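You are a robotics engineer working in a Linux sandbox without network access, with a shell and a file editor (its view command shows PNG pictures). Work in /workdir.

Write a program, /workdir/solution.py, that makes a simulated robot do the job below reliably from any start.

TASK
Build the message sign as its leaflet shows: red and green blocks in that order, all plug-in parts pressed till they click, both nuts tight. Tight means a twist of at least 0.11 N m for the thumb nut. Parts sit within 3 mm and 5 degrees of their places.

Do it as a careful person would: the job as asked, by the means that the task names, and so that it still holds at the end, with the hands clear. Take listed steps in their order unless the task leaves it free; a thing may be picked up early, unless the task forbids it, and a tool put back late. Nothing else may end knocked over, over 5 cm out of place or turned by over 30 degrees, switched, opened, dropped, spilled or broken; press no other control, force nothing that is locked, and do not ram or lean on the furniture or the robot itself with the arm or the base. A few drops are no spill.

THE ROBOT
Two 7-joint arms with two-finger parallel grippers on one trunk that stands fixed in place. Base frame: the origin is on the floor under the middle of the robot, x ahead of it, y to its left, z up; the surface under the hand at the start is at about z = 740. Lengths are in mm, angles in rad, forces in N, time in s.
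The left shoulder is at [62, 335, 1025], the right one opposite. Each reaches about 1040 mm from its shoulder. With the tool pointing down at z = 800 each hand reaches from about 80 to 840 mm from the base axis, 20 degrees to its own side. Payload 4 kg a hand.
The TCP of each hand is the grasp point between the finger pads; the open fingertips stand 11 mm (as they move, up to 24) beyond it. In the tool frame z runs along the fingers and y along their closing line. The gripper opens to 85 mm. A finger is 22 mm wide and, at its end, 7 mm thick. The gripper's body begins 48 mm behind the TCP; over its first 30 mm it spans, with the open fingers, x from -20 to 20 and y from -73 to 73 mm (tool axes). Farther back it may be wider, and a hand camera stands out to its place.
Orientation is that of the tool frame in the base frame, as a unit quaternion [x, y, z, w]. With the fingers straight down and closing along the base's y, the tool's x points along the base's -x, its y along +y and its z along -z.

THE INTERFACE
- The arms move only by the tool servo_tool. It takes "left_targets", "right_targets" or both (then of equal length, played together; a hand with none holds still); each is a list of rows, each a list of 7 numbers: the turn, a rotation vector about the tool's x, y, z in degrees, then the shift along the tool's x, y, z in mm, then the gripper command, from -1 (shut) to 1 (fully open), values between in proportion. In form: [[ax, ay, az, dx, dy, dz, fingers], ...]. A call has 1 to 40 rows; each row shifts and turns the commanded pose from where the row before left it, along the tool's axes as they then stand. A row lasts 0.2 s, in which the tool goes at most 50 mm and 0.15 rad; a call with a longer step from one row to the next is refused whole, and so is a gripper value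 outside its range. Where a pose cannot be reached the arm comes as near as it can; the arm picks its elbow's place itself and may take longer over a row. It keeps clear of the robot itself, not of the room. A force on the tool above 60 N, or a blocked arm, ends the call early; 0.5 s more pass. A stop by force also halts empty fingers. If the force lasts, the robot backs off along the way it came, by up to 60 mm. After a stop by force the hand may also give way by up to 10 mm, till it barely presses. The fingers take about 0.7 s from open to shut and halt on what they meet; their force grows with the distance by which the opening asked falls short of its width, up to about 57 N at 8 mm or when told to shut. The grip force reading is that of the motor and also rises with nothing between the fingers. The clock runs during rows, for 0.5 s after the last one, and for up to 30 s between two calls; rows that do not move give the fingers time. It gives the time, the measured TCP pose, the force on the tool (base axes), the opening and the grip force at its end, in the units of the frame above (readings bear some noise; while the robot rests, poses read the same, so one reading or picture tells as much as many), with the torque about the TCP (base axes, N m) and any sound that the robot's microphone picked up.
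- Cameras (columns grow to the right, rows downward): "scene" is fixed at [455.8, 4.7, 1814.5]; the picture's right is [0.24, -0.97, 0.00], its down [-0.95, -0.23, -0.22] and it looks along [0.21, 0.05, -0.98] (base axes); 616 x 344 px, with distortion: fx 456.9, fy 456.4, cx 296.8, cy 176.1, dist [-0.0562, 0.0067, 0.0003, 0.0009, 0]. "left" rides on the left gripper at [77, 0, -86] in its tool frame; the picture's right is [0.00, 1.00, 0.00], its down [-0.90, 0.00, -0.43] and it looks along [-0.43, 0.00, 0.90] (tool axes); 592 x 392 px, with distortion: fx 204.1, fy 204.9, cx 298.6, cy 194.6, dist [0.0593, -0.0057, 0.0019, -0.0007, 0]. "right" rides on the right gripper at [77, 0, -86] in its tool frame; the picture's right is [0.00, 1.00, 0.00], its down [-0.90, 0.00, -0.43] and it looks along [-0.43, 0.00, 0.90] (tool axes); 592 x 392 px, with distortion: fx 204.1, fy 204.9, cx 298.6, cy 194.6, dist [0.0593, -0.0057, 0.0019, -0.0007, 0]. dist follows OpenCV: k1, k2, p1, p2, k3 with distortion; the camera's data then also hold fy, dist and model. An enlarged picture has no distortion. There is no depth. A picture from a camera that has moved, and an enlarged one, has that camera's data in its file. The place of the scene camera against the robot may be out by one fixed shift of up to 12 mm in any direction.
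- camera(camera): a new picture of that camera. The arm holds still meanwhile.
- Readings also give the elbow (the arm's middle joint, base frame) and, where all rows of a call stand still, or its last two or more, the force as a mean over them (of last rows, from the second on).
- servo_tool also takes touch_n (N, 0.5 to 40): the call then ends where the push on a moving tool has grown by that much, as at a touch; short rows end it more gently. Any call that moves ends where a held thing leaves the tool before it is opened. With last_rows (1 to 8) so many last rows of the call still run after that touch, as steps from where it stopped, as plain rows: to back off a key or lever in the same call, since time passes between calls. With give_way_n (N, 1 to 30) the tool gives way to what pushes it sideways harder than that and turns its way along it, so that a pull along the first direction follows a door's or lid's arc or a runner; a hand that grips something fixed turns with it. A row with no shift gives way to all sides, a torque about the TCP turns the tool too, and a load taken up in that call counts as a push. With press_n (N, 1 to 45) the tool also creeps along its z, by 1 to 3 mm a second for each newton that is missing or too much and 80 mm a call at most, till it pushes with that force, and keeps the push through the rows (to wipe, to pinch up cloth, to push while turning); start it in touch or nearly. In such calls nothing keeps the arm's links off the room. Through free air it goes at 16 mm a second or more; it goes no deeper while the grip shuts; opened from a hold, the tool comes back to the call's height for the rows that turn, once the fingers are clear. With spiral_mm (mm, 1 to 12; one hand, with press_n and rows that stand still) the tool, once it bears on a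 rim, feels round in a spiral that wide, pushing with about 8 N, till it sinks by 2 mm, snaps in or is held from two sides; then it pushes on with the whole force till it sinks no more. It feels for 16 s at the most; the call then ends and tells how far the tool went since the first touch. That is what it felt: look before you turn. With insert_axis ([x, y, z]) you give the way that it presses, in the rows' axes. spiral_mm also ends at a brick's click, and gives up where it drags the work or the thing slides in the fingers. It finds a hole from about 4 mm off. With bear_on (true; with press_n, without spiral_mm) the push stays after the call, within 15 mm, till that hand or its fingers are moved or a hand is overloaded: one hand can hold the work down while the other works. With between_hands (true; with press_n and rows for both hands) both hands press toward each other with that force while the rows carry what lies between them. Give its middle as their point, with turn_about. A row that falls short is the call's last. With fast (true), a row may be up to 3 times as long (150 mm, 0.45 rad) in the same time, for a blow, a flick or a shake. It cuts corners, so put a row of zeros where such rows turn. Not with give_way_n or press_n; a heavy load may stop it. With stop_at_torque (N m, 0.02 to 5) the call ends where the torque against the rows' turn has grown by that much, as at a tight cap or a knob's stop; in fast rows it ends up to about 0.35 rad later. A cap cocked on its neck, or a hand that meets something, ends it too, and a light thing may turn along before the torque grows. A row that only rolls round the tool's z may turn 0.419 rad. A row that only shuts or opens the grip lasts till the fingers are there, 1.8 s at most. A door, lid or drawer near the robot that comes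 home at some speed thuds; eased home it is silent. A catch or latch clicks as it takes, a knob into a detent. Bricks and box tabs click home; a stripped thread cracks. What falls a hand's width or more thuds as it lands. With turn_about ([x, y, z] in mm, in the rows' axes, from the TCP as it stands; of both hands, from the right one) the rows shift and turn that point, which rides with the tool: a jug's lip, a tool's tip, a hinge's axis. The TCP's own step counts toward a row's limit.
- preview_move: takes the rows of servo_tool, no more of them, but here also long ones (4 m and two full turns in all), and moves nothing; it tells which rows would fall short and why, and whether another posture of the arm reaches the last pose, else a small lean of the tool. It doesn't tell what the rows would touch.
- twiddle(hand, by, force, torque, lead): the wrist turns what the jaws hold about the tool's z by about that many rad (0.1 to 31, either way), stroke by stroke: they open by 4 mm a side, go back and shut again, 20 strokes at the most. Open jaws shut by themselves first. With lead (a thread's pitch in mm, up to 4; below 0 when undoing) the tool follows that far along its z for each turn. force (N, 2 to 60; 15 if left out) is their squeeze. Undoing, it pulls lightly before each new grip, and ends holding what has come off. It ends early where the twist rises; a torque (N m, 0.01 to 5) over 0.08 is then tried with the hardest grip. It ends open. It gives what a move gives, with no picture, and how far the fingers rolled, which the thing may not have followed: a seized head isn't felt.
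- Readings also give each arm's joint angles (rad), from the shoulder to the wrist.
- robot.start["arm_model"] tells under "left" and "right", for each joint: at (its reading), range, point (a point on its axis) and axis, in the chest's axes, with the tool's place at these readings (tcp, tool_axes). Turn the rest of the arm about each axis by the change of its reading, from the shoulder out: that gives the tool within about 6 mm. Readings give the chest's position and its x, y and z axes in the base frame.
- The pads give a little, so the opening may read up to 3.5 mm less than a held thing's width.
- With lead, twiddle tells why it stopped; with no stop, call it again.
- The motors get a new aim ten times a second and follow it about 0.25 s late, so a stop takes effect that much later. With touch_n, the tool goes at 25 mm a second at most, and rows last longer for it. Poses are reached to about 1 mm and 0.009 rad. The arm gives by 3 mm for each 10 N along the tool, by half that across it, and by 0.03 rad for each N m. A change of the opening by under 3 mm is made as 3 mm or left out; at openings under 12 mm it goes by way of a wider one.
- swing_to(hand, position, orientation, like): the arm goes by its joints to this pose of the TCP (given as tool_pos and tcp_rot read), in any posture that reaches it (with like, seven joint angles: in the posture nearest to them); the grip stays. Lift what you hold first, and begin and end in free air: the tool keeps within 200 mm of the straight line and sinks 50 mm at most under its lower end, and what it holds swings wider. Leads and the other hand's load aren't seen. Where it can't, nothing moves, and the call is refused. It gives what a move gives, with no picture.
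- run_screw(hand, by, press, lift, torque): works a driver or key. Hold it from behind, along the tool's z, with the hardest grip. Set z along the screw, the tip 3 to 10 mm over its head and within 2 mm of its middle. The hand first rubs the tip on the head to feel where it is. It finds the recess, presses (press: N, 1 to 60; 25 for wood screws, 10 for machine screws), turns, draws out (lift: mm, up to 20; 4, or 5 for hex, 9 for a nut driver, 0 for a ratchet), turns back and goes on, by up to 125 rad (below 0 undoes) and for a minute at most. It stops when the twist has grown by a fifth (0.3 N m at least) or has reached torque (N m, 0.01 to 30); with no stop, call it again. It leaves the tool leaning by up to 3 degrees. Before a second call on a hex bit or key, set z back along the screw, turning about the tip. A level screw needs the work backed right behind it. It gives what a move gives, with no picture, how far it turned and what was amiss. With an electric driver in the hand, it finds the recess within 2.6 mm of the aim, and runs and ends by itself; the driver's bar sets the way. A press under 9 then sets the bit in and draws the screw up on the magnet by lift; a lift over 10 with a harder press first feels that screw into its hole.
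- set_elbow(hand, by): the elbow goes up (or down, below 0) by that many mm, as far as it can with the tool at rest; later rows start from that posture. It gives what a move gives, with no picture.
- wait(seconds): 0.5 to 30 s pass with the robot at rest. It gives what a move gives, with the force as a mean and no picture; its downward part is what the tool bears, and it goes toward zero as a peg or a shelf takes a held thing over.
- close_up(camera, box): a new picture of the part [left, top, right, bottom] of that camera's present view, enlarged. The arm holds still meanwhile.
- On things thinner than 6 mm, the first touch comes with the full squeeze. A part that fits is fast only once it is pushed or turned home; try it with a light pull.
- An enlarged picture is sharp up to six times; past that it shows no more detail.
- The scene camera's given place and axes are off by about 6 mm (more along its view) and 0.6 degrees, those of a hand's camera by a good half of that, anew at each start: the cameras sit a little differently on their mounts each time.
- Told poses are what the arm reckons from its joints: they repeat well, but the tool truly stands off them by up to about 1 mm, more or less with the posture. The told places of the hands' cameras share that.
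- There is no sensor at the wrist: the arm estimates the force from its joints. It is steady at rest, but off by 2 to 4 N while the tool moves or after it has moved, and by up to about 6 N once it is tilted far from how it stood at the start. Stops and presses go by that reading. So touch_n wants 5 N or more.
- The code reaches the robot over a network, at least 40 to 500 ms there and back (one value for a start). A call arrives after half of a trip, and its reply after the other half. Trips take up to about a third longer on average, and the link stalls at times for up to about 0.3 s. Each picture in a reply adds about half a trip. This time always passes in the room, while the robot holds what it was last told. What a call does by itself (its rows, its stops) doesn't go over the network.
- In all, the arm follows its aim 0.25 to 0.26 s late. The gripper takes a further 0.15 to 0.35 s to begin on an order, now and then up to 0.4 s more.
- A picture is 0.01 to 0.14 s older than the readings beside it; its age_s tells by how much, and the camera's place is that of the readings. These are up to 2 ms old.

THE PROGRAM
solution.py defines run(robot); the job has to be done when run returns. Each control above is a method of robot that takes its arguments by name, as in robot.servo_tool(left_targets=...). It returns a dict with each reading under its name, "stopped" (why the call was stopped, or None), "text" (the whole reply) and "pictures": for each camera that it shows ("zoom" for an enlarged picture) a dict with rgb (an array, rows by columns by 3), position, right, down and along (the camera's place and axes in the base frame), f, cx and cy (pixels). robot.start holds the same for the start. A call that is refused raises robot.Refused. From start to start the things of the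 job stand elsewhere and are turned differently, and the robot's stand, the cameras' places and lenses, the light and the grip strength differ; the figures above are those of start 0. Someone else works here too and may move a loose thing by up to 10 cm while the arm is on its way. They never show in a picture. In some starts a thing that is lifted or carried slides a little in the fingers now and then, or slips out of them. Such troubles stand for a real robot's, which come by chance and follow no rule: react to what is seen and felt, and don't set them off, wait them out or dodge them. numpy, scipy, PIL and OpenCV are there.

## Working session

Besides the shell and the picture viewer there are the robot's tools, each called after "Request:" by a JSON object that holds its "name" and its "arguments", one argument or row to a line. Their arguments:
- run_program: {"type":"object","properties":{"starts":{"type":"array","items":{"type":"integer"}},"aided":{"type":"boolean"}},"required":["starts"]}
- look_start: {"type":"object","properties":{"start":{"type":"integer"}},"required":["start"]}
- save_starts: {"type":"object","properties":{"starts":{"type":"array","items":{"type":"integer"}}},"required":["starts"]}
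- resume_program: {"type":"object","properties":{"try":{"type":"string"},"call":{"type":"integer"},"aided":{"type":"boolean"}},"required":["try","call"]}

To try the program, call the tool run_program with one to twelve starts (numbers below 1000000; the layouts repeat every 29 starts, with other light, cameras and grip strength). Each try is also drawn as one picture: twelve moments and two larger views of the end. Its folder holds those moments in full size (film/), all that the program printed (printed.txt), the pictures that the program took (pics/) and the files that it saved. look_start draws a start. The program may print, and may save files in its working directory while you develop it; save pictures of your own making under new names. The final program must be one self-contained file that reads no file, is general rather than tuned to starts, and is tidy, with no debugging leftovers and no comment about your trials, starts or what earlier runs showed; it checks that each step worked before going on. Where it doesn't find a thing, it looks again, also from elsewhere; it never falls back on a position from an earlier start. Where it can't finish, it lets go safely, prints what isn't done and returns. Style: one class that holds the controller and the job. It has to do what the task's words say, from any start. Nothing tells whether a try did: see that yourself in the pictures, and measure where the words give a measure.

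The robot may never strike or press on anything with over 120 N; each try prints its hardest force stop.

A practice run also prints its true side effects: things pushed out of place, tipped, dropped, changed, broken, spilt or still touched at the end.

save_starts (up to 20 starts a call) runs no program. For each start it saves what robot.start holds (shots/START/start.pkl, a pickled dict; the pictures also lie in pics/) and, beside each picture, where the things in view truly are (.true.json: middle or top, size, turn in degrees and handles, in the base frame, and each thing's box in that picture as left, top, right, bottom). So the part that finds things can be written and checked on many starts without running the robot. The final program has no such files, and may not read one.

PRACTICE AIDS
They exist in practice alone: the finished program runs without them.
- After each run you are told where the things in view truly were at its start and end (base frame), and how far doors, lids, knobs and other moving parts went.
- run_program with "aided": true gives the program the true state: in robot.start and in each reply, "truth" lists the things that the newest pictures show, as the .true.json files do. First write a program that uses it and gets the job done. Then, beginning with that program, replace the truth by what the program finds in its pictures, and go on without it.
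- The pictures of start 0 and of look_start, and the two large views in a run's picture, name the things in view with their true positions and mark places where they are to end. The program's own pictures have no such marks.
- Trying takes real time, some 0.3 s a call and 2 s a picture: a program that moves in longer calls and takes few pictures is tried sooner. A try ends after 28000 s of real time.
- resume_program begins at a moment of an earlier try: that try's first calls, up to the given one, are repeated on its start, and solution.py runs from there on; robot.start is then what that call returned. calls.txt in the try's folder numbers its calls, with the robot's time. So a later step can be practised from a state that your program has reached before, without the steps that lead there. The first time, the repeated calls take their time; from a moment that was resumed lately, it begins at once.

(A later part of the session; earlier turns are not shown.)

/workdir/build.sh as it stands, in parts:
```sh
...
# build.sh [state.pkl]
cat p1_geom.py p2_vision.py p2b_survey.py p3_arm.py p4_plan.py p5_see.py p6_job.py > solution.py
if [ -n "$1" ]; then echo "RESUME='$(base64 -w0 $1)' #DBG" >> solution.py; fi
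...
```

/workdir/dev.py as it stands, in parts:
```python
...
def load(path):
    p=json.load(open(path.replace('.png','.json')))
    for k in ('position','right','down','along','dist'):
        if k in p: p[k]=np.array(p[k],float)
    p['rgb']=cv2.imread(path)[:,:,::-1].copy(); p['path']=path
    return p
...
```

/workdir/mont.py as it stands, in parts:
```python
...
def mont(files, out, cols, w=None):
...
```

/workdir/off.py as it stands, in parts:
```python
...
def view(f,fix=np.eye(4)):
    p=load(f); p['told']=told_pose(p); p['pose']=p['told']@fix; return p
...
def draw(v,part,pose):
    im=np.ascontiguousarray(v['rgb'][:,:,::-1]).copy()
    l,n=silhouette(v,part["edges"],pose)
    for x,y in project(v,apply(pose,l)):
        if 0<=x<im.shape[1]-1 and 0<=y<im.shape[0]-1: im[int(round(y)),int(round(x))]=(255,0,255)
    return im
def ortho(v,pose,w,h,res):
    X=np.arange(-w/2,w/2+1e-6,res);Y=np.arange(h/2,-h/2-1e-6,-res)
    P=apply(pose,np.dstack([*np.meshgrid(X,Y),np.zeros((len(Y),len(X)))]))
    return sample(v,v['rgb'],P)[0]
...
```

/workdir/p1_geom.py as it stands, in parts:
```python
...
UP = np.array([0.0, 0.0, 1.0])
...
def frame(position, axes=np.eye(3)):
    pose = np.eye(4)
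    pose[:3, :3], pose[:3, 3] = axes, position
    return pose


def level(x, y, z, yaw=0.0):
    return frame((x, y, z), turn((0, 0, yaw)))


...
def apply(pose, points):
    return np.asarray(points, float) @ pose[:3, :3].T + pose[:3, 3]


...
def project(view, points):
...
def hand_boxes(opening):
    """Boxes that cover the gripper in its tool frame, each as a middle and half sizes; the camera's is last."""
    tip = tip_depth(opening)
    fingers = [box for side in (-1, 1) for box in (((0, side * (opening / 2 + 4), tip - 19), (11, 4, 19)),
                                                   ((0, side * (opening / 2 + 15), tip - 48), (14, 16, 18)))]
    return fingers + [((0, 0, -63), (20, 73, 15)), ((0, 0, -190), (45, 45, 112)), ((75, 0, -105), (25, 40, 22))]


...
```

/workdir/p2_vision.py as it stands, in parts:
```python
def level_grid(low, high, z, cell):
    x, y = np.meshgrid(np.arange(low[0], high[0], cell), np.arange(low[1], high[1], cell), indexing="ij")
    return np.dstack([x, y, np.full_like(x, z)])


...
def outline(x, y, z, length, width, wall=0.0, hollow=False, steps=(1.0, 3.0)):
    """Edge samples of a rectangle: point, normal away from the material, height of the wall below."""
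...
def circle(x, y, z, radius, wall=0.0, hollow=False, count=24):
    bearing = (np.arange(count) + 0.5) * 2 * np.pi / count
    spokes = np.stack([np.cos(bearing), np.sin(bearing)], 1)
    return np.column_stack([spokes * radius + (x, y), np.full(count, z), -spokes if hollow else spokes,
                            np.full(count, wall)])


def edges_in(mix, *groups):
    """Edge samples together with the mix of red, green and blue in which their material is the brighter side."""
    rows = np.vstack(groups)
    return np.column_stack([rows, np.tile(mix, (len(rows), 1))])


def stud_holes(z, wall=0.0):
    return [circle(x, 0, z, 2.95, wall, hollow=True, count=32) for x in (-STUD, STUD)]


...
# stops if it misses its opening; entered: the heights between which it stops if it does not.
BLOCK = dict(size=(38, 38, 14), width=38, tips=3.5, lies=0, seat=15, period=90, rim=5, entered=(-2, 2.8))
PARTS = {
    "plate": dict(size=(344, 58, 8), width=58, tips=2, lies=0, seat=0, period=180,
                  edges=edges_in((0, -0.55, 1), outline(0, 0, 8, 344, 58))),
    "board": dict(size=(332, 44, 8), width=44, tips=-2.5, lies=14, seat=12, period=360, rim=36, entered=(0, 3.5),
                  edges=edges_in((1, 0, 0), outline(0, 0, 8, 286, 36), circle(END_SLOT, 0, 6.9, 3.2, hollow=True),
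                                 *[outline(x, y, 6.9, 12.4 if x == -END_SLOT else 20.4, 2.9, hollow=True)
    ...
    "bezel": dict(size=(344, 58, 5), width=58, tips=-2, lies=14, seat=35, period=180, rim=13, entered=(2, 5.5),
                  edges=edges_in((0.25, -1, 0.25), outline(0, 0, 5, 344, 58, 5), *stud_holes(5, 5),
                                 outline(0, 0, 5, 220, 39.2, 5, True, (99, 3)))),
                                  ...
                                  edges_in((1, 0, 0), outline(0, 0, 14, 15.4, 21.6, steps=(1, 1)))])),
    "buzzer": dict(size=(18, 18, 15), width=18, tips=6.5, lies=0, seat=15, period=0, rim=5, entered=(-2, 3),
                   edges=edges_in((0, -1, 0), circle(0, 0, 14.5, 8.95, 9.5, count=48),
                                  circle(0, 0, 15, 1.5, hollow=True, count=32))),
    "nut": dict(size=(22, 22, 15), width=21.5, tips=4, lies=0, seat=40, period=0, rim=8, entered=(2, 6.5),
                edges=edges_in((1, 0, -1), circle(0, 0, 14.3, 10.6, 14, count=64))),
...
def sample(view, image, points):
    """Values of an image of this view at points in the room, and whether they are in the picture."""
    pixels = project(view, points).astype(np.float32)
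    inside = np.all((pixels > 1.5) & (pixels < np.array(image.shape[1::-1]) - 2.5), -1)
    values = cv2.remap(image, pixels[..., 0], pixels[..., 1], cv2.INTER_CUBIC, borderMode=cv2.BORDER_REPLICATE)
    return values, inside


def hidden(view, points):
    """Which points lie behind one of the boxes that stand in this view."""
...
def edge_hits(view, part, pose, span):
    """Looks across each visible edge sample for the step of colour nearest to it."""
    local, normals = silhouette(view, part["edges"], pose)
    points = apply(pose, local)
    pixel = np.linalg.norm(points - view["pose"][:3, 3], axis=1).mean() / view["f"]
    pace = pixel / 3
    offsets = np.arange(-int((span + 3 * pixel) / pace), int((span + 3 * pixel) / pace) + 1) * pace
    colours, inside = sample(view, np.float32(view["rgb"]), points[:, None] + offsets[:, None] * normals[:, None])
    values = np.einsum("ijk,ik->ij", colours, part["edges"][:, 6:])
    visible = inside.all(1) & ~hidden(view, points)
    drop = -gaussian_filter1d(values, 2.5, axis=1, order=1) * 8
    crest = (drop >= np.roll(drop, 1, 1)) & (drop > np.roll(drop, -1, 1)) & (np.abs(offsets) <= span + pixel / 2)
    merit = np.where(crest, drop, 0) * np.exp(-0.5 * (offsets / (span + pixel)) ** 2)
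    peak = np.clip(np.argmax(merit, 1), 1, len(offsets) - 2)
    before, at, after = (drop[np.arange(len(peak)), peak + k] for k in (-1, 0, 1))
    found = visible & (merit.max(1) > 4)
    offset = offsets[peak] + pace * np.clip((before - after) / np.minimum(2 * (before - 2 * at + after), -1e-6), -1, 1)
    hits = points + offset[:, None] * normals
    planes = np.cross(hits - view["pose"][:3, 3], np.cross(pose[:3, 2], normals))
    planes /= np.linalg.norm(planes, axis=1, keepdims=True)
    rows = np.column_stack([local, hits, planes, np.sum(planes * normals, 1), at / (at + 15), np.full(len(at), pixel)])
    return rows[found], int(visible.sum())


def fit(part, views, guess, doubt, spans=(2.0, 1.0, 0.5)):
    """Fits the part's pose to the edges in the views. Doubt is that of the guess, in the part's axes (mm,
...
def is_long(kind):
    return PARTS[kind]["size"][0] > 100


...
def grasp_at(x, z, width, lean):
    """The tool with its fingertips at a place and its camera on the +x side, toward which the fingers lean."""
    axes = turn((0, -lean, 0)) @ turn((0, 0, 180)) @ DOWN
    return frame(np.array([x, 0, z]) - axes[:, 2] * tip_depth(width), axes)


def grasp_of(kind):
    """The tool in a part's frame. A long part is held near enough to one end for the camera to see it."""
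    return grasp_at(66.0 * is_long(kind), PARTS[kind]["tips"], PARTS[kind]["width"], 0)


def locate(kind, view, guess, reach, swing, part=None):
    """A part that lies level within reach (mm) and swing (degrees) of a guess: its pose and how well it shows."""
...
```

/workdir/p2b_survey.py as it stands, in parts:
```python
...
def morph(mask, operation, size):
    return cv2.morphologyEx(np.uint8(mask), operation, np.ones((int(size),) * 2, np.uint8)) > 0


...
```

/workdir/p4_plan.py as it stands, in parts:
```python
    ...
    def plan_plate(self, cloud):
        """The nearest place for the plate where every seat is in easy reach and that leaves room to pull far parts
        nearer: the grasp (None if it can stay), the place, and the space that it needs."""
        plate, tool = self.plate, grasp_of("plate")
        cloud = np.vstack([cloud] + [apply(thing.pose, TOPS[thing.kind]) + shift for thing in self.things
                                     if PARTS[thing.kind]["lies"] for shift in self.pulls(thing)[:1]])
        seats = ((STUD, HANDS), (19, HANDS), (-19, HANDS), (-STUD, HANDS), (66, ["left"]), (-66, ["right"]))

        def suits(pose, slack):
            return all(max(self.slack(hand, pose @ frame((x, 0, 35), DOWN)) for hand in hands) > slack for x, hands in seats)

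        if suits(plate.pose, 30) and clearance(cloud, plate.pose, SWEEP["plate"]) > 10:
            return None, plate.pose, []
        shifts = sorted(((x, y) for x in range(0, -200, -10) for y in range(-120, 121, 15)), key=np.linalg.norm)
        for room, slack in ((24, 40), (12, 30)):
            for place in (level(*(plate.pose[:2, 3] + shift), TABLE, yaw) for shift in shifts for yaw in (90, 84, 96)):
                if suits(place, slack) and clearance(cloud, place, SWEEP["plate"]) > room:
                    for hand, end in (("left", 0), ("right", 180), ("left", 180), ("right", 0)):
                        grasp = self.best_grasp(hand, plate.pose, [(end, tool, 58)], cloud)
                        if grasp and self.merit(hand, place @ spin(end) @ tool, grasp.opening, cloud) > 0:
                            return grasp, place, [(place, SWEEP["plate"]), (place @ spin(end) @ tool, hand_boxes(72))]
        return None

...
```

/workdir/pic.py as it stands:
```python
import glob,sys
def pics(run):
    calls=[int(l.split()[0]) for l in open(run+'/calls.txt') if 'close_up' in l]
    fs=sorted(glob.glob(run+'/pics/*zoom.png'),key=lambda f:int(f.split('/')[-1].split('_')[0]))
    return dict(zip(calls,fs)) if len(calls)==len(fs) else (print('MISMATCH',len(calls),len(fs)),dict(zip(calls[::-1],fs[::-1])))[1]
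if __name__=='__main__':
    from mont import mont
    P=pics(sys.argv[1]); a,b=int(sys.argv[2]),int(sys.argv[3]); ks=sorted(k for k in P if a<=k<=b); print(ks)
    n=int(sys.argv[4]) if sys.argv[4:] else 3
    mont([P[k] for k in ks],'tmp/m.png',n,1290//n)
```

```bash
cd /workdir && cut -c1-210 runs/025_start2/printed.txt | awk '/== step nut 158/,/does not get tight/'; grep -hE "^lower|press|CHECK|Looking|SHORT|refused" runs/025_start[12]/printed.txt | grep -v nut | cut -c1-150
```

```text
== step nut 158 t 854 call 648
  locate nut 0.84 0.72 [ 544.1 -132.3  739.9] -0.0
  locate nut 0.84 0.83 [ 544.4 -133.1  739.9] -0.0
pick nut left 10.0 0 [-0.1  0.3 -0. ] None
  taken 0.9 [-0.99 -0.12 -0.02] [ 0.01  0.   -0.  ]
  held 0.71 [-0.01 -0.03 -0.08] [0.01 0.01 0.  ] [0.71, 0.71, 0.0, 0.0]
  sign 0.76 [644.8    0.2  739.97] 89.63 [0.14 0.31 0.27]
lower nut left 8.16 [ 0.61 -0.28] True False
  held 0.73 [-0.02 -0.05  0.04] [0.01 0.   0.  ] [0.73, 0.73, 0.0, 0.0]
  sign 0.74 [644.57   0.21 739.96] 89.62 [0.15 0.31 0.27]
   settle [-0.52 -0.61  0.1 ] [ 0.25 -0.06 -0.11]
   settle [ 0.48 -0.81  0.5 ] [ 0.11 -0.14 -0.36]
lower nut left 7.4 [-0.32  0.09] True False
   settle [0.67 0.06 0.2 ] [ 0.   -0.11 -0.11]
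lower nut left 5.4 [-0.73 -0.14] True False
  tw [646.3 156.  813.7] [-0.7, 0.5, -0.9] ['fingers rolled: 2.967', 'strokes: 2', 'stopped: the grip shut on nothing']
  tw [646.3 156.  813.7] [-0.7, 0.2, -1.0] ['fingers rolled: 0.0', 'strokes: 0', 'stopped: the jaws are shut, and hold nothing']
  tw [646.3 156.  813.7] [-1.0, 0.3, -0.9] ['fingers rolled: 0.0', 'strokes: 0', 'stopped: the jaws are shut, and hold nothing']
  tw [646.3 156.  813.7] [-0.8, 0.5, -1.1] ['fingers rolled: 0.0', 'strokes: 0', 'stopped: the jaws are shut, and hold nothing']
  tw [646.3 156.  813.7] [-0.9, 0.2, -0.9] ['fingers rolled: 0.0', 'strokes: 0', 'stopped: the jaws are shut, and hold nothing']
Looking again: the thumb nut does not get tight.
lower board right 0.63 [-0.12  0.31] False False
  CHECK board 0.94 [ 0.21 -0.1  -0.37] [0.45 0.11 0.03]
lower green left 1.04 [ 0.13 -0.3 ] True False
  press 20 False 20.6;  press 32 True 32.6;  CHECK green 1.0 [ 0.01 -0.78 -0.5 ] [-0.11 -0.11  0.  ]
lower red left 3.37 [ 0.29 -0.07] True False
lower red left 4.7 [0.42 0.01] True False
lower red left 0.85 [-0.21 -0.14] False False
  press 20 False 19.6;  press 32 True 32.4;  CHECK red 1.0 [ 0.37 -0.05 -0.56] [-0.1  -0.09  0.06]
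lower red right 0.95 [0.58 0.08] False False
  press 20 False 19.7;  press 32 False 31.6;  press 45 True 45.4;  CHECK red 1.0 [-0.3  -0.22 -0.48] [0.03 0.22 0.01]
lower green left 3.83 [ 0.72 -0.71] True False
lower green left 2.0 [-0.15 -0.59] False False
  press 20 True 17.7;  CHECK green 1.0 [ 0.54  0.06 -0.65] [-0.1  -0.1   0.12]
lower red left 0.99 [-0.39  0.1 ] False False
  press 20 False 20.8;  press 32 True 32.2;  CHECK red 1.0 [ 0.32  0.22 -0.69] [-0.09 -0.09  0.09]
lower red left 1.01 [ 0.06 -0.2 ] True False
  press 20 False 20.1;  press 32 False 31.4;  press 45 True 44.8;  CHECK red 1.0 [-0.57 -0.08 -0.57] [-0.09 -0.1   0.08]
lower buzzer left 1.31 [0.1  0.04] False False
  press 20 False 19.3;  press 32 True 32.3;  CHECK buzzer 0.97 [-0.64  0.02  0.58] [-0.05  0.89  0.  ]
lower card right 5.22 [-0.05  0.36] True False
  press 20 False 19.7;  press 32 True 32.3;  CHECK card 0.74 [-0.14  0.63 -0.25] [-0.43  1.13  0.05]
lower surround right 0.53 [0.2  0.49] False False
  CHECK surround 0.81 [-0.09 -0.   -0.67] [ 0.47 -0.29  0.11]
lower window left 3.61 [-0.25  0.05] False False
  CHECK window 0.64 [-0.13  0.64 -0.49] [ 0.03 -0.09  0.15]
lower bezel right 2.45 [0.39 0.28] False False
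  CHECK bezel 0.72 [ 0.32 -0.08 -1.03] [-0.04  0.11  0.01]
lower board left 0.2 [-0.42  0.26] False False
  CHECK board 0.99 [ 0.42 -0.01  0.23] [ 0.55 -0.08  0.02]
lower green left 1.37 [-0.32 -0.01] True False
  press 20 False 20.8;  press 32 True 33.0;  CHECK green 1.0 [-0.51 -0.71 -0.02] [-0.07 -0.02  0.04]
lower red left 1.02 [-0.06  0.4 ] True False
  press 20 False 20.2;  press 32 True 31.7;  CHECK red 1.0 [-0.08  0.09 -0.07] [-0.07 -0.02 -0.02]
lower red left 1.14 [-0.18  0.16] False False
  press 20 False 19.8;  press 32 False 32.3;  press 45 True 44.6;  CHECK red 1.0 [ 0.16  0.11 -0.29] [-0.06 -0.03  0.  ]
lower green right 1.07 [0.59 0.18] False False
  press 20 False 19.6;  press 32 False 33.0;  press 45 True 44.1;  CHECK green 1.0 [ 0.17 -0.2  -0.09] [0.06 0.1  0.02]
lower red right 1.31 [ 0.41 -0.29] False False
  press 20 False 19.7;  press 32 True 32.7;  CHECK red 1.0 [-0.31 -0.13 -0.12] [0.1  0.07 0.08]
lower red right 1.22 [0.57 0.17] False False
  press 20 False 19.7;  press 32 True 32.1;  CHECK red 1.0 [ 0.18 -0.18 -0.14] [0.08 0.05 0.08]
lower buzzer left 1.12 [0.24 0.31] True False
  press 20 False 20.5;  press 32 True 31.6;  CHECK buzzer 0.95 [-1.24 -0.18  0.95] [ 0.02  0.86 -0.  ]
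lower card right 5.47 [-0.15  0.15] True False
  press 20 False 20.2;  press 32 False 32.6;  press 45 True 2.4;  CHECK card 0.74 [ 0.78 -0.01  0.21] [-0.42  0.72  0.07]
lower surround right 1.0 [-0.35  0.31] False False
  CHECK surround 0.86 [ 0.47  0.78 -0.48] [ 0.64 -0.01  0.06]
lower window left 3.61 [-0.34  0.16] False False
  CHECK window 0.65 [0.14 0.37 0.01] [-0.   -0.27 -0.1 ]
lower bezel right 14.38 [ 0.34 -0.01] True False
lower bezel right 14.11 [ 0.46 -0.17] True False
lower bezel right 14.39 [0.37 0.23] True False
lower bezel right 14.38 [0.75 0.13] True False
lower bezel right 13.53 [0.62 0.29] True False
lower bezel right 14.07 [0.32 0.37] True False
Looking again: the bezel does not go in.
lower bezel right 13.6 [0.52 0.04] True False
lower bezel right 14.08 [0.14 0.53] True False
lower bezel right 13.61 [0.54 0.35] True False
lower bezel right 14.26 [ 0.57 -0.2 ] True False
lower bezel right 13.91 [0.48 0.51] True False
lower bezel right 13.55 [0.54 0.12] True False
Looking again: the bezel does not go in.
lower bezel right 3.14 [-0.35 -0.2 ] False False
  CHECK bezel 0.83 [ 0.05  0.46 -0.33] [ 0.08  0.23 -0.  ]
SHORT right  [ -8.73 -11.27   7.25] 1.8100507964794492 54.825456684247 ['stops so far: 1, the hardest at 60 N']
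SHORT right  [-10.23 -11.27   4.95] 2.0333450123632195 54.825456684247 ['stops so far: 1, the hardest at 60 N']
SHORT right  [ 1.84 -3.29  6.32] 1.1691686312214036 55.29729815732901 ['stops so far: 1, the hardest at 60 N']
SHORT right  [  6.24  15.43 -10.71] 2.3198144917339913 54.91279526222263 ['stops so far: 1, the hardest at 60 N']
```

```bash
cd /workdir && cut -c1-150 runs/025_start2/printed.txt | awk '/== step bezel/,/== step nut/' | grep -vE "settle|^lower" | awk '!(/held|sign/ && n++%12>1)'; grep -E "taken|^pick" runs/025_start[12]/printed.txt -h | paste - - | awk '{print $2,$3,$0}' | sed 's/pick.*None//' | cut -c1-90
```

```text
== step bezel 0 t 606 call 439
  locate bezel 0.63 0.75 [ 732.6 -194.3  753.7] 88.88
  locate bezel 0.6 0.8 [ 732.6 -198.5  754. ] 88.86
pick bezel right 9.4 0 [0.3 0.4 0.4] None
  taken 0.73 [-0.   0.1 -0. ] [ 0.    0.02 -0.04]
  held 0.49 [0.   0.15 0.22] [ 0.01 -0.24  0.05] [0.49, 0.36, 0.15, 0.03]
  sign 1.0 [644.8    0.64 740.  ] 89.67 [0.21 0.29 0.3 ]
Looking again: the bezel does not go in.
stock [('rest', 464, 204, 84), ('rest', 732, -201, 88), ('rest', 726, 174, 90), ('bezel', 732, -191, 88), ('nut', 630, -266, 0), ('nut', 544, -134, 0)
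  locate bezel 0.63 0.75 [ 733.2 -194.   753.9] 88.82
  locate bezel 0.59 0.77 [ 732.9 -200.   754. ] 88.77
pick bezel right 9.4 0 [ 0.1 -0.4  0. ] None
  taken 0.8 [ 0.08 -0.03 -0.  ] [-0.    0.01 -0.1 ]
  held 0.67 [ 0.02  0.04 -0.21] [ 0.    0.07 -0.06] [0.67, 0.38, 0.19, 0.0]
  sign 1.0 [644.61   0.61 740.  ] 89.73 [0.21 0.29 0.3 ]
Looking again: the bezel does not go in.
stock [('rest', 464, 204, 84), ('rest', 732, -201, 88), ('rest', 726, 174, 90), ('bezel', 732, -191, 90), ('nut', 632, -266, 0), ('nut', 544, -132, 0)
  locate bezel 0.64 0.77 [ 733.5 -194.3  753.7] 89.17
  locate bezel 0.59 0.85 [ 733.3 -195.   754. ] 89.12
pick bezel right 9.4 0 [-0.3 -0.2  0.1] None
  taken 0.69 [ 0.   -0.12  0.  ] [-0.   -0.02  0.1 ]
  held 0.74 [ 0.01 -0.08  0.08] [-0.01 -0.02  0.03] [0.74, 0.5, 0.27, 0.03]
  sign 1.0 [644.74   0.74 740.  ] 89.7 [0.21 0.28 0.3 ]
  CHECK bezel 0.83 [ 0.05  0.46 -0.33] [ 0.08  0.23 -0.  ]
== step nut 158 t 854 call 648
board right 	  taken 0.89 [-0.13 -0.01 -0.01] [ 0.    0.04 -0.04]
green left 	  taken 1.0 [ 0.06 -0.15 -0.29] [ 0.22 -0.28  0.2 ]
red left 	  taken 1.0 [ 0.13 -0.16 -0.23] [ 0.15 -0.18  0.05]
red right 	  taken 1.0 [ 1.01 -0.18 -0.35] [ 0.   -0.29 -0.04]
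green left 	  taken 1.0 [-0.14 -0.14 -0.19] [ 0.33 -0.05  0.14]
red left 	  taken 1.0 [-0.46 -0.16 -0.14] [ 0.03 -0.04  0.1 ]
red left 	  taken 1.0 [-0.23 -0.15 -0.24] [ 0.19 -0.06  0.15]
buzzer left 	  taken 0.95 [-0.14 -0.22 -0.01] [ 0.03 -0.19 -0.  ]
card right 	  taken 0.65 [ 0.98  0.   -0.02] [ 0.03 -0.08  0.25]
surround right 	  taken 1.0 [ 0.12  0.01 -0.01] [-0.02  0.05  0.05]
window left 	  taken 0.85 [-0.49 -0.05 -0.  ] [-0.    0.03  0.06]
bezel right 	  taken 0.49 [ 0.  -0.3 -0. ] [-0.    0.01 -0.19]
nut right 	  taken 0.77 [ 0.42 -0.2  -0.03] [0.01 0.01 0.  ]
nut left 	  taken 0.77 [-0.01 -0.12 -0.03] [ 0.    0.01 -0.  ]
nut right 	  taken 0.77 [ 0.7  -0.09 -0.03] [-0.    0.01 -0.  ]
board left 	  taken 1.0 [-0.62 -0.1  -0.01] [0.   0.03 0.02]
green left 	  taken 1.0 [-0.25 -0.18  0.05] [ 0.07  0.28 -0.02]
red left 	  taken 1.0 [-0.76 -0.17  0.22] [ 0.05  0.24 -0.03]
red left 	  taken 1.0 [-0.41 -0.16  0.04] [0.24 0.15 0.05]
green right 	  taken 1.0 [ 0.1  -0.31  0.1 ] [ 0.12  0.28 -0.04]
red right 	  taken 1.0 [-0.18 -0.33 -0.22] [-0.03 -0.06 -0.05]
red left 	  taken 1.0 [-0.58 -0.18  0.25] [-0.06  0.33 -0.11]
red right 	  taken 1.0 [ 0.03 -0.34  0.03] [-0.15 -0.02  0.  ]
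buzzer right 	  taken 0.79 [-0.11 -0.28 -0.  ] [-0.02 -0.09 -0.  ]
buzzer left 	  taken 0.8 [-0.63 -0.12 -0.  ] [-0.02 -0.12  0.  ]
card right 	  taken 0.75 [ 0.49  0.   -0.03] [0.02 0.16 0.18]
surround right 	  taken 1.0 [ 0.11 -0.05 -0.  ] [ 0.01  0.03 -0.06]
window left 	  taken 1.0 [-0.11 -0.06 -0.  ] [-0.    0.01 -0.09]
bezel right 	  taken 0.73 [-0.   0.1 -0. ] [ 0.    0.02 -0.04]
bezel right 	  taken 0.8 [ 0.08 -0.03 -0.  ] [-0.    0.01 -0.1 ]
bezel right 	  taken 0.69 [ 0.   -0.12  0.  ] [-0.   -0.02  0.1 ]
nut left 	  taken 0.9 [-0.99 -0.12 -0.02] [ 0.01  0.   -0.  ]
nut left 	  taken 0.55 [-2.37 -0.11  0.01] [-0.   -0.01 -0.  ]
nut right 	  taken 0.86 [ 0.02 -0.3  -0.01] [0.02 0.01 0.  ]
nut left 	  taken 0.8 [-1.23 -0.28 -0.02] [ 0.02  0.   -0.  ]
```

```bash
cd /workdir && cat > vv.py <<'E'
import sys,pickle; sys.path.insert(0,'/workdir')
exec(open('/workdir/off.py').read())
from pic import pics
I=np.linalg.inv
class Run:
    def __init__(s,r):
        s.r='runs/'+r; s.P=pics(s.r); s.d=pickle.load(open(sorted(glob.glob(s.r+'/state_*.pkl'))[0],'rb'))[0]
    def ks(s,a,b): return [k for k in sorted(s.P) if a<=k<=b]
    def V(s,k,hand,gap=85):
        v=view(s.P[k],s.d['fix'][hand]); v['tool']=v['told']@I(s.d['mount'][hand]); v['boxes']=[(v['tool']@frame(m),np.add(h,1.)) for m,h in hand_boxes(gap)[:-1]]; return v
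E
cat > tmp/a.py <<'E'
exec(open('/workdir/vv.py').read())
R=Run('025_start2'); ks=R.ks(440,470); print(ks,R.ks(648,720))
part=PARTS['bezel']; g=level(732.6,-195,754,88.87)
a=R.V(ks[1],'right',72); b=R.V(ks[2],'right',57); c=R.V(ks[3],'right',57)
p=level(732.6,-198.5,754,88.87)
ims=[draw(a,part,g),draw(b,part,g),draw(c,part,c['tool']@I(b['tool'])@g)]
for k in R.ks(648,700)[1:4]: ims.append(np.ascontiguousarray(R.V(k,'left')['rgb'][...,::-1]))
mont(ims,'tmp/m.png',3,592)
E
python3 tmp/a.py
```

```text
[443, 445, 449, 454, 463] [648, 650, 656, 660, 665, 674, 700, 702, 704, 706, 711, 713, 715, 717, 720]
```

View /workdir/tmp/m.png

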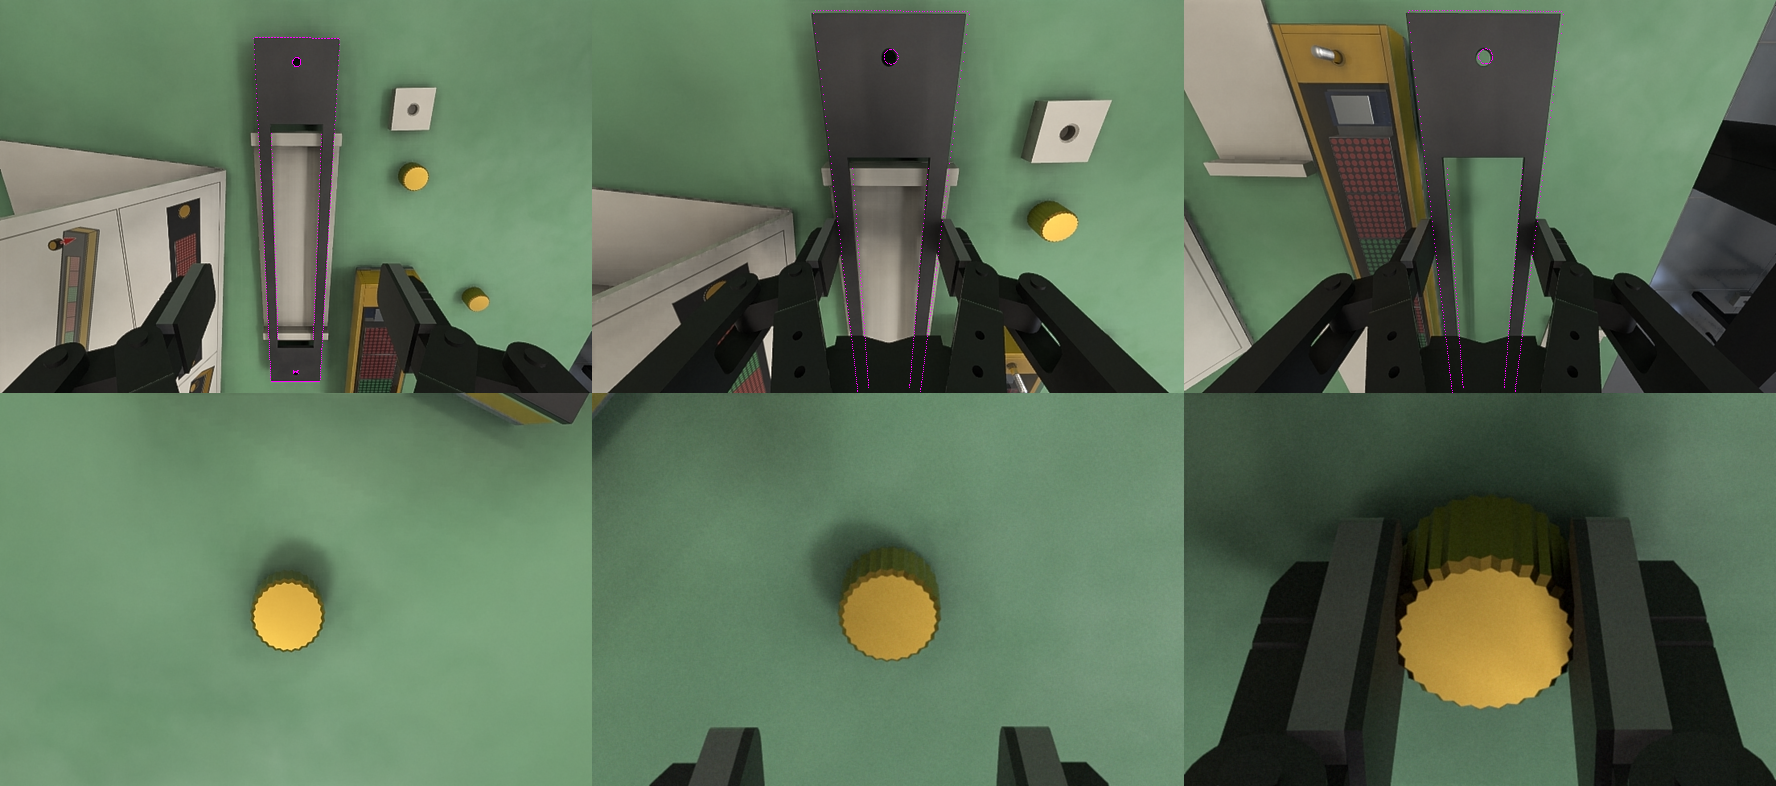

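```bash
cd /workdir && cat > tmp/a.py <<'E'
exec(open('/workdir/vv.py').read())
R=Run('025_start2'); Q=Run('025_start1'); print(Q.ks(431,510))
part=dict(PARTS['bezel'],edges=edges_in((0.25, -1, 0.25), outline(0, 0, 5, 344, 58, 5),outline(0, 0, 5, 220, 39.2, 5, True, (99, 3)))); g=level(732.6,-195,754,88.87)
a=R.V(445,'right',72); b=R.V(449,'right',57)
print(locate('bezel',a,g,8,3,part)[1])
for dx in (0,1.5,-1.5):
    p,ag,l=fit(part,[b],g@frame((dx,0,0)),(1.5,.5,.1,.2,.2,.5)); print(ag,(I(g)@p)[:3,3],l)
rows,n=edge_hits(b,part,g,2); print(n,len(rows),(np.abs(rows[:,0])>171.5).sum(), project(b,apply(g,[(-172,0,5),(172,0,5)])), b['rgb'].shape)
ims=[]
for r,k,h in ((R,656,'left'),(R,660,'left'),(R,665,'left'),(Q,Q.ks(431,510)[3],'right'),(Q,Q.ks(431,510)[7],'right'),(Q,Q.ks(431,510)[8],'right')):
    ims.append(np.ascontiguousarray(r.V(k,h)['rgb'][...,::-1]))
mont(ims,'tmp/m.png',3,592)
E
python3 tmp/a.py
```

```text
[431, 433, 436, 440, 452, 459, 463, 468, 479, 485, 488, 492, 497, 508]
  locate bezel 0.74 0.98 [ 732.7 -195.   754. ] 88.86
0.7405002117156982
0.7770700636942676 [-0.   -0.18  0.  ] [1.5  0.37 0.1  0.2  0.17 0.18]
0.8511627906976744 [ 0.72 -0.22  0.  ] [0.21 0.36 0.1  0.2  0.17 0.17]
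0.779874213836478 [-1.5  -0.22  0.  ] [1.5  0.37 0.1  0.2  0.17 0.18]
156 156 0 [[299.12  10.43]
 [296.5  423.62]] (393, 592, 3)
```

View /workdir/tmp/m.png

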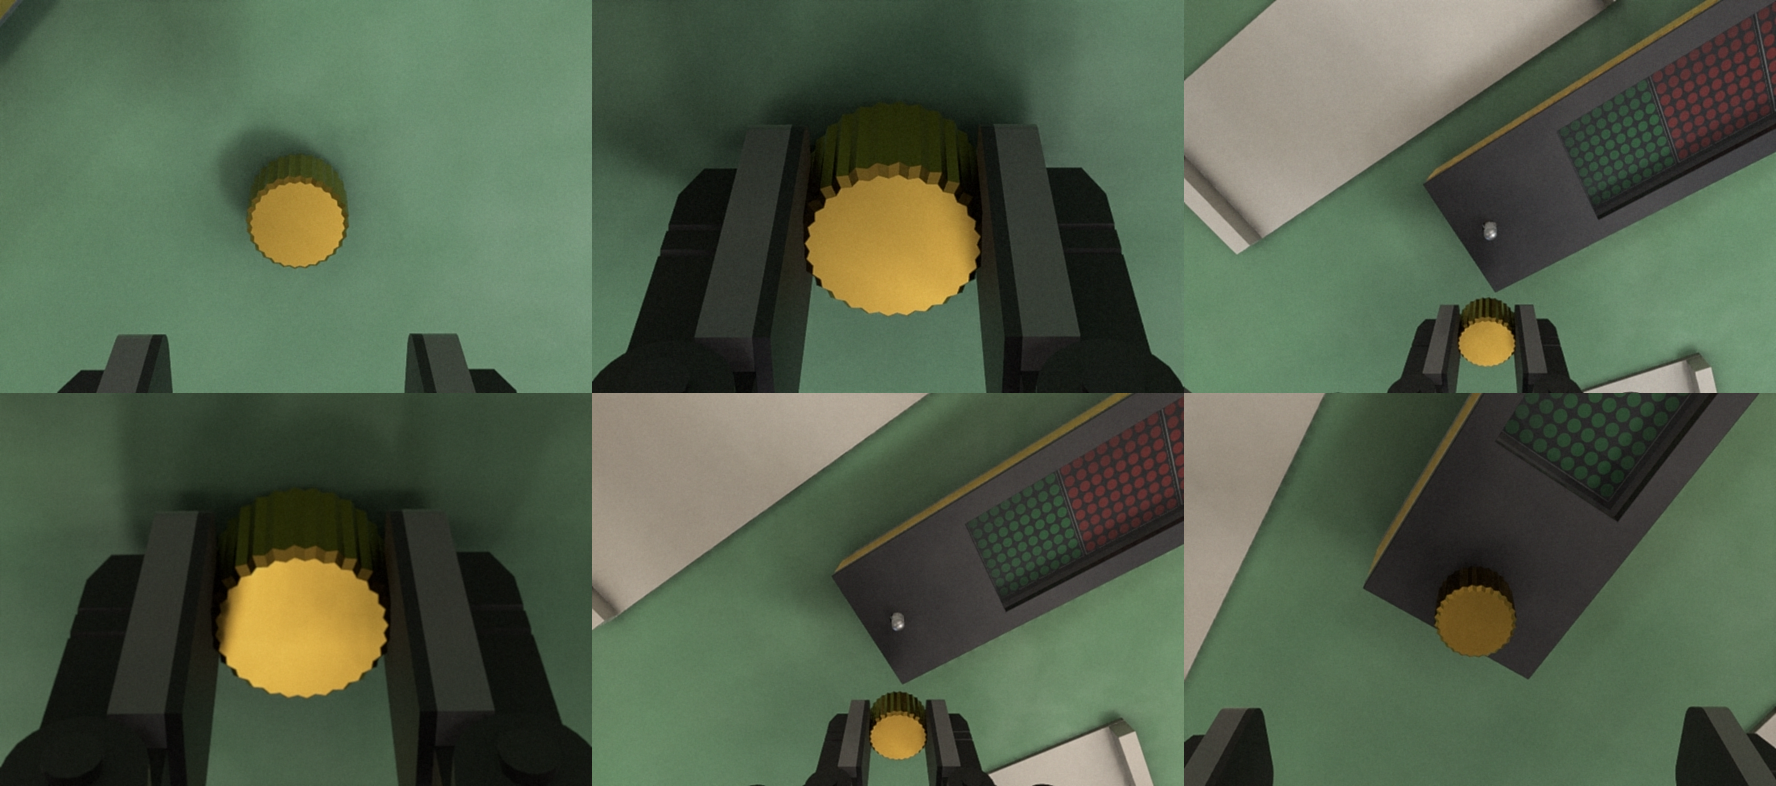

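```bash
cd /workdir && cat > tmp/a.py <<'E'
exec(open('/workdir/vv.py').read())
R=Run('025_start2'); Q=Run('025_start1')
nut=PARTS['nut']
def top(v,p):
    g=level_grid((-16,-16),(16,16),15,.1); c=sample(v,np.float32(v['rgb']),apply(p,g))[0]; m=c[...,0]-c[...,2]; ref=np.median(m[120:200,120:200]); k=m>.75*ref
    k=morph(k,cv2.MORPH_OPEN,9); return g[k][:,:2].mean(0).round(2), round(np.sqrt(k.sum()/np.pi)*.1,2)
ims=[]
for r,h,ks,g in ((R,'left',(650,656,660),level(544.3,-133,740)),(Q,'right',(433,436,440),level(494.1,-372.5,740)),(Q,'right',(485,488,492),level(643.8,-463.2,740))):
    for k in ks:
        v=r.V(k,h,85 if k==ks[0] else 35 if k==ks[1] else 21); p,a,l=fit(nut,[v],g,(2,2,.1,.1,.1,.01)); print(k,round(a,2),(p-g)[:3,3],top(v,g),(v['tool']-g)[:3,3])
    ims.append(draw(v,nut,p))
for k in (665,674):
    v=R.V(k,'left',21); w=R.V(660,'left',21); g=v['tool']@I(w['tool'])@level(544.3,-133,740); print(top(v,g))
    s=level(644.8,.2,740,89.63); im=ortho(v,s@frame((158,0,45.5)),30,30,.075); cv2.circle(im,(200,200),33,(255,0,0)); ims.append(np.ascontiguousarray(im[...,::-1]))
mont(ims,'tmp/m.png',3,592)
E
python3 tmp/a.py
```

```text
650 0.42 [-0.14 -1.03 -0.  ] (array([3.67, 0.56]), np.float64(9.38)) [-26.6   -9.59 108.17]
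656 0.81 [ 0.14 -0.13 -0.01] (array([-0.03, -0.11]), np.float64(9.77)) [ 0.66  0.68 93.09]
660 0.87 [ 0.09  0.49 -0.02] (array([0.03, 0.54]), np.float64(9.7)) [ 0.97 -0.19 28.33]
433 0.75 [ 0.02  0.08 -0.01] (array([-0.27,  0.18]), np.float64(9.77)) [-29.23   4.18 108.01]
436 0.62 [ 0.09 -0.08 -0.01] (array([-0.21, -0.04]), np.float64(9.68)) [-0.19  0.08 93.07]
440 0.83 [-0.02  0.18 -0.03] (array([-0.12, -0.03]), np.float64(9.47)) [-0.06  0.48 28.38]
485 0.64 [ 0.12 -0.04 -0.  ] (array([-0.2 ,  0.08]), np.float64(9.75)) [-28.14   6.37 108.11]
488 0.73 [-0.09 -0.03 -0.01] (array([-0.38,  0.04]), np.float64(9.71)) [-0.19  0.71 93.55]
492 0.85 [ 0.22  0.41 -0.02] (array([0.18, 0.47]), np.float64(9.72)) [-0.59  0.96 28.18]
(array([0.14, 0.42]), np.float64(9.64))
(array([0.11, 0.47]), np.float64(9.65))
```

View /workdir/tmp/m.png

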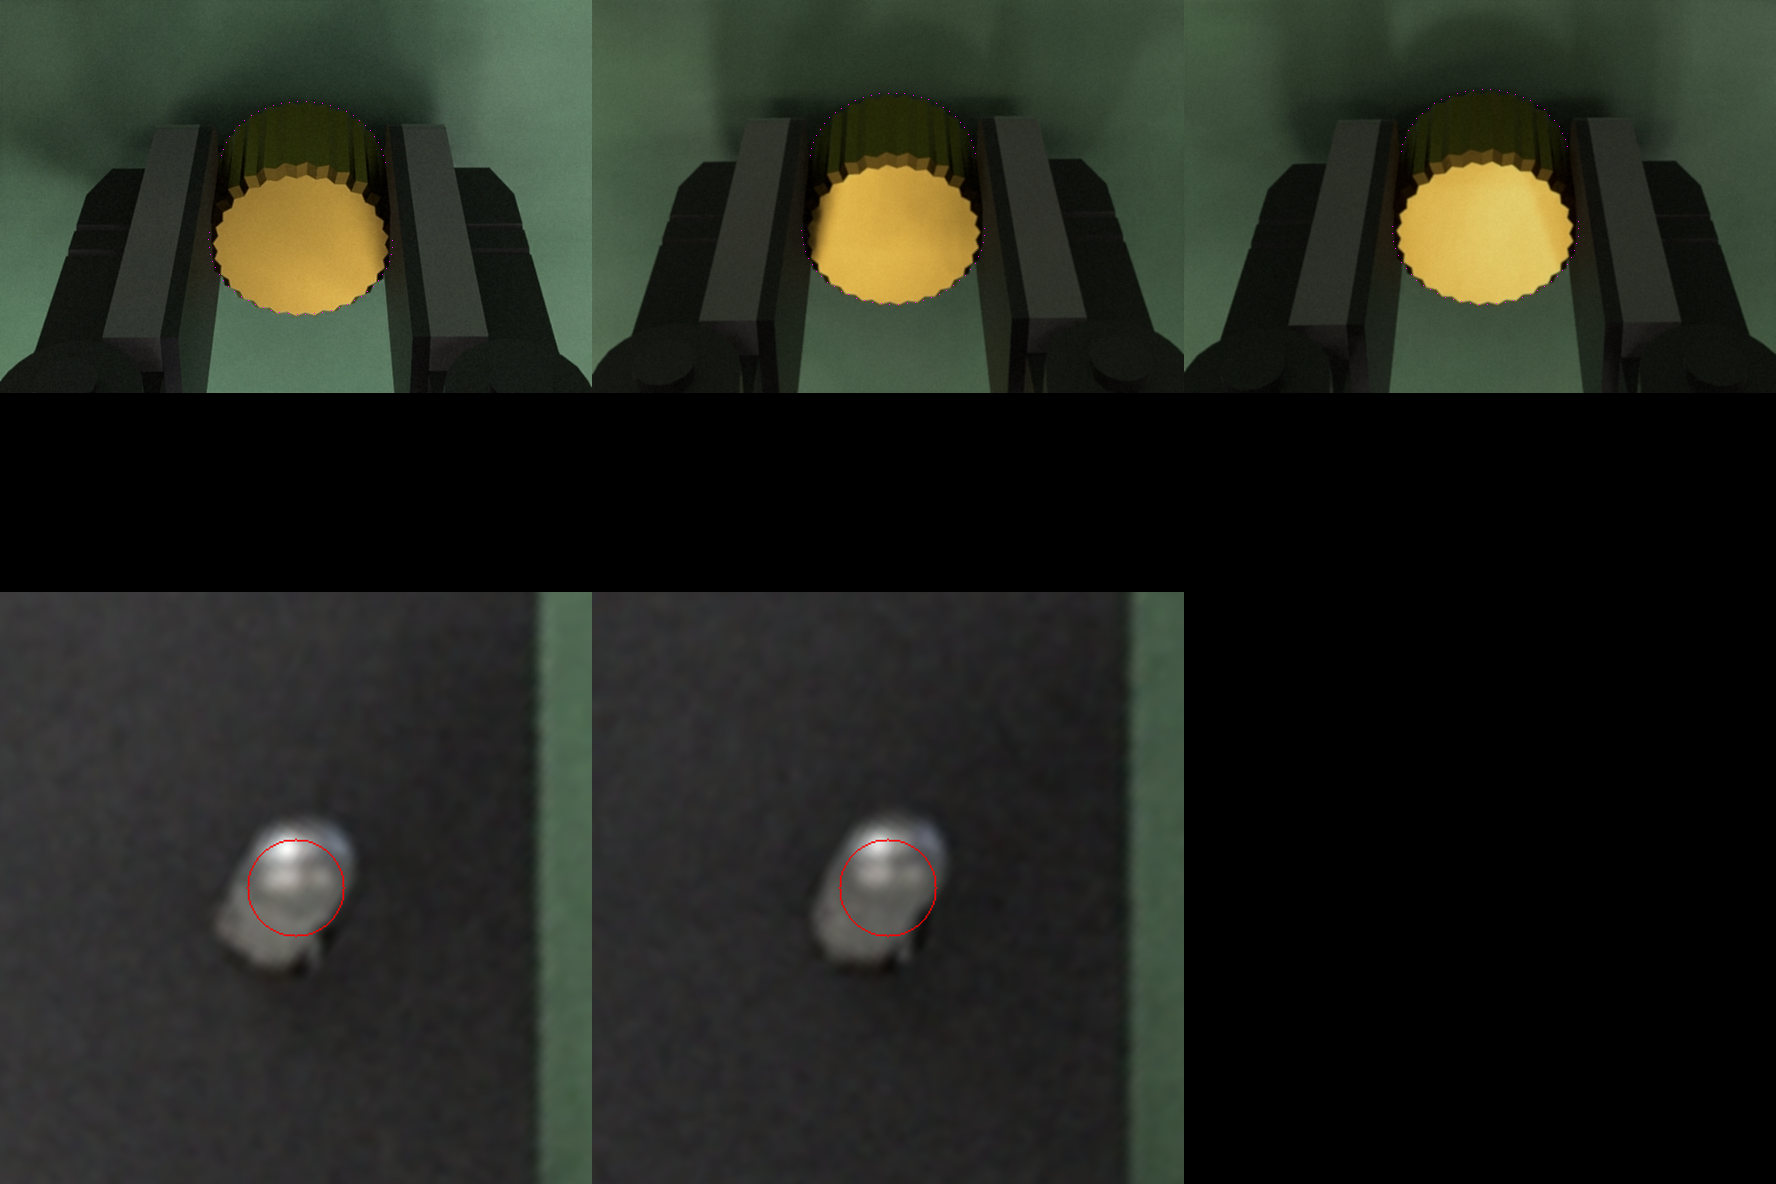

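```bash
cd /workdir && python3 - <<'E'
s=open('p2_vision.py').read()
s=s.replace("outline(0, 0, 5, 344, 58, 5), *stud_holes(5, 5),","outline(0, 0, 5, 344, 58, 5),")
s=s.replace('''def stud_holes(z, wall=0.0):
    return [circle(x, 0, z, 2.95, wall, hollow=True, count=32)''','''def stud_holes(z):
    return [circle(x, 0, z, 2.95, hollow=True, count=32)''')
s=s.replace("visible = inside.all(1) & ~hidden(view, points)","visible = inside[:, np.abs(offsets) <= span].all(1) & ~hidden(view, points)")
s=s.replace("grasp_at(66.0 * is_long(kind)","grasp_at(70.0 * is_long(kind)")
s=s.replace("rim=5, entered=(-2, 2.8))","rim=5, entered=(-2, 3.9))").replace("rim=5, entered=(-2, 3),","rim=5, entered=(-2, 3.6),").replace("rim=8, entered=(2, 6.5)","rim=8, entered=(2, 5.4)")
s+='''

def stud_offset(view, foot):
    """How far a stud, bright against the bezel, stands from the place expected for its foot; zero if unclear."""
    middle = foot + 3.2 * UP
    grid = level_grid(middle[:2] - 8, middle[:2] + 8.1, middle[2], 0.2)
    light = sample(view, np.float32(view["rgb"].mean(2)), grid)[0]
    blob = morph(morph(light > 1.25 * np.median(light) + 4, cv2.MORPH_OPEN, 3), cv2.MORPH_CLOSE, 7)
    print('  stud',blob.sum()*.04,(grid[blob].mean(0) - middle).round(2) if blob.any() else None) #DBG
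    if not 22 < blob.sum() * 0.2 ** 2 < 48:
        return np.zeros(3)
    return grid[blob].mean(0) - middle
'''
open('p2_vision.py','w').write(s)
E
sed -i 's/(66, \["left"\]), (-66, \["right"\])/(70, ["left"]), (-70, ["right"])/' p4_plan.py
cat > tmp/a.py <<'E'
exec(open('/workdir/vv.py').read())
R=Run('025_start2'); Q=Run('025_start1'); print(R.ks(720,812))
S=Run.__new__(Run); S.P=pics('runs/020_start6'); S.d=Run('016_start6').d; print(S.ks(994,1053))
ims=[]
for r,k,h,s,x in ((R,665,'left',level(644.8,.2,740,89.63),158),(R,674,'left',level(644.57,.21,740,89.62),158),(Q,463,'left',level(592.24,-9,740,91.34),158),(Q,497,'right',level(591.74,-8.65,740,91.3),-158),
   (S,S.ks(994,1053)[3],'right',level(536.23,-100.4,740,95.35),158),(S,S.ks(1022,1053)[3],'right',level(536.09,-100.37,740,95.4),-158)):
    v=r.V(k,h,21); f=apply(s,(x,0,40)); o=stud_offset(v,f); print(f+o)
    im=ortho(v,frame(f+o+3.2*UP),16,16,.05); cv2.circle(im,(160,160),3,(255,0,0)); ims.append(np.ascontiguousarray(im[...,::-1]))
mont(ims,'tmp/m.png',6,220)
E
python3 tmp/a.py
```

```text
[720, 724, 729, 745, 747, 749, 751, 756, 758, 760, 762, 768, 772, 784, 791, 795, 800]
MISMATCH 193 94
[994, 996, 999, 1007, 1011, 1013, 1015, 1017, 1022, 1024, 1027, 1035, 1039, 1041, 1043, 1045, 1050]
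  stud 38.160000000000004 [-0.62 -0.05 -0.  ]
[645.2  158.14 780.  ]
  stud 38.36 [-0.6  -0.01 -0.  ]
[645.02 158.2  780.  ]
  stud 56.44 [ 5.4  -3.45 -0.  ]
[588.55 148.96 780.  ]
  stud 48.120000000000005 [-1.53  0.96 -0.  ]
[ 595.32 -166.61  780.  ]
  stud 33.52 [ 0.21  0.06 -0.  ]
[521.71  56.97 780.  ]
  stud 30.240000000000002 [-0.03 -0.37  0.  ]
[ 550.93 -258.04  780.  ]
```

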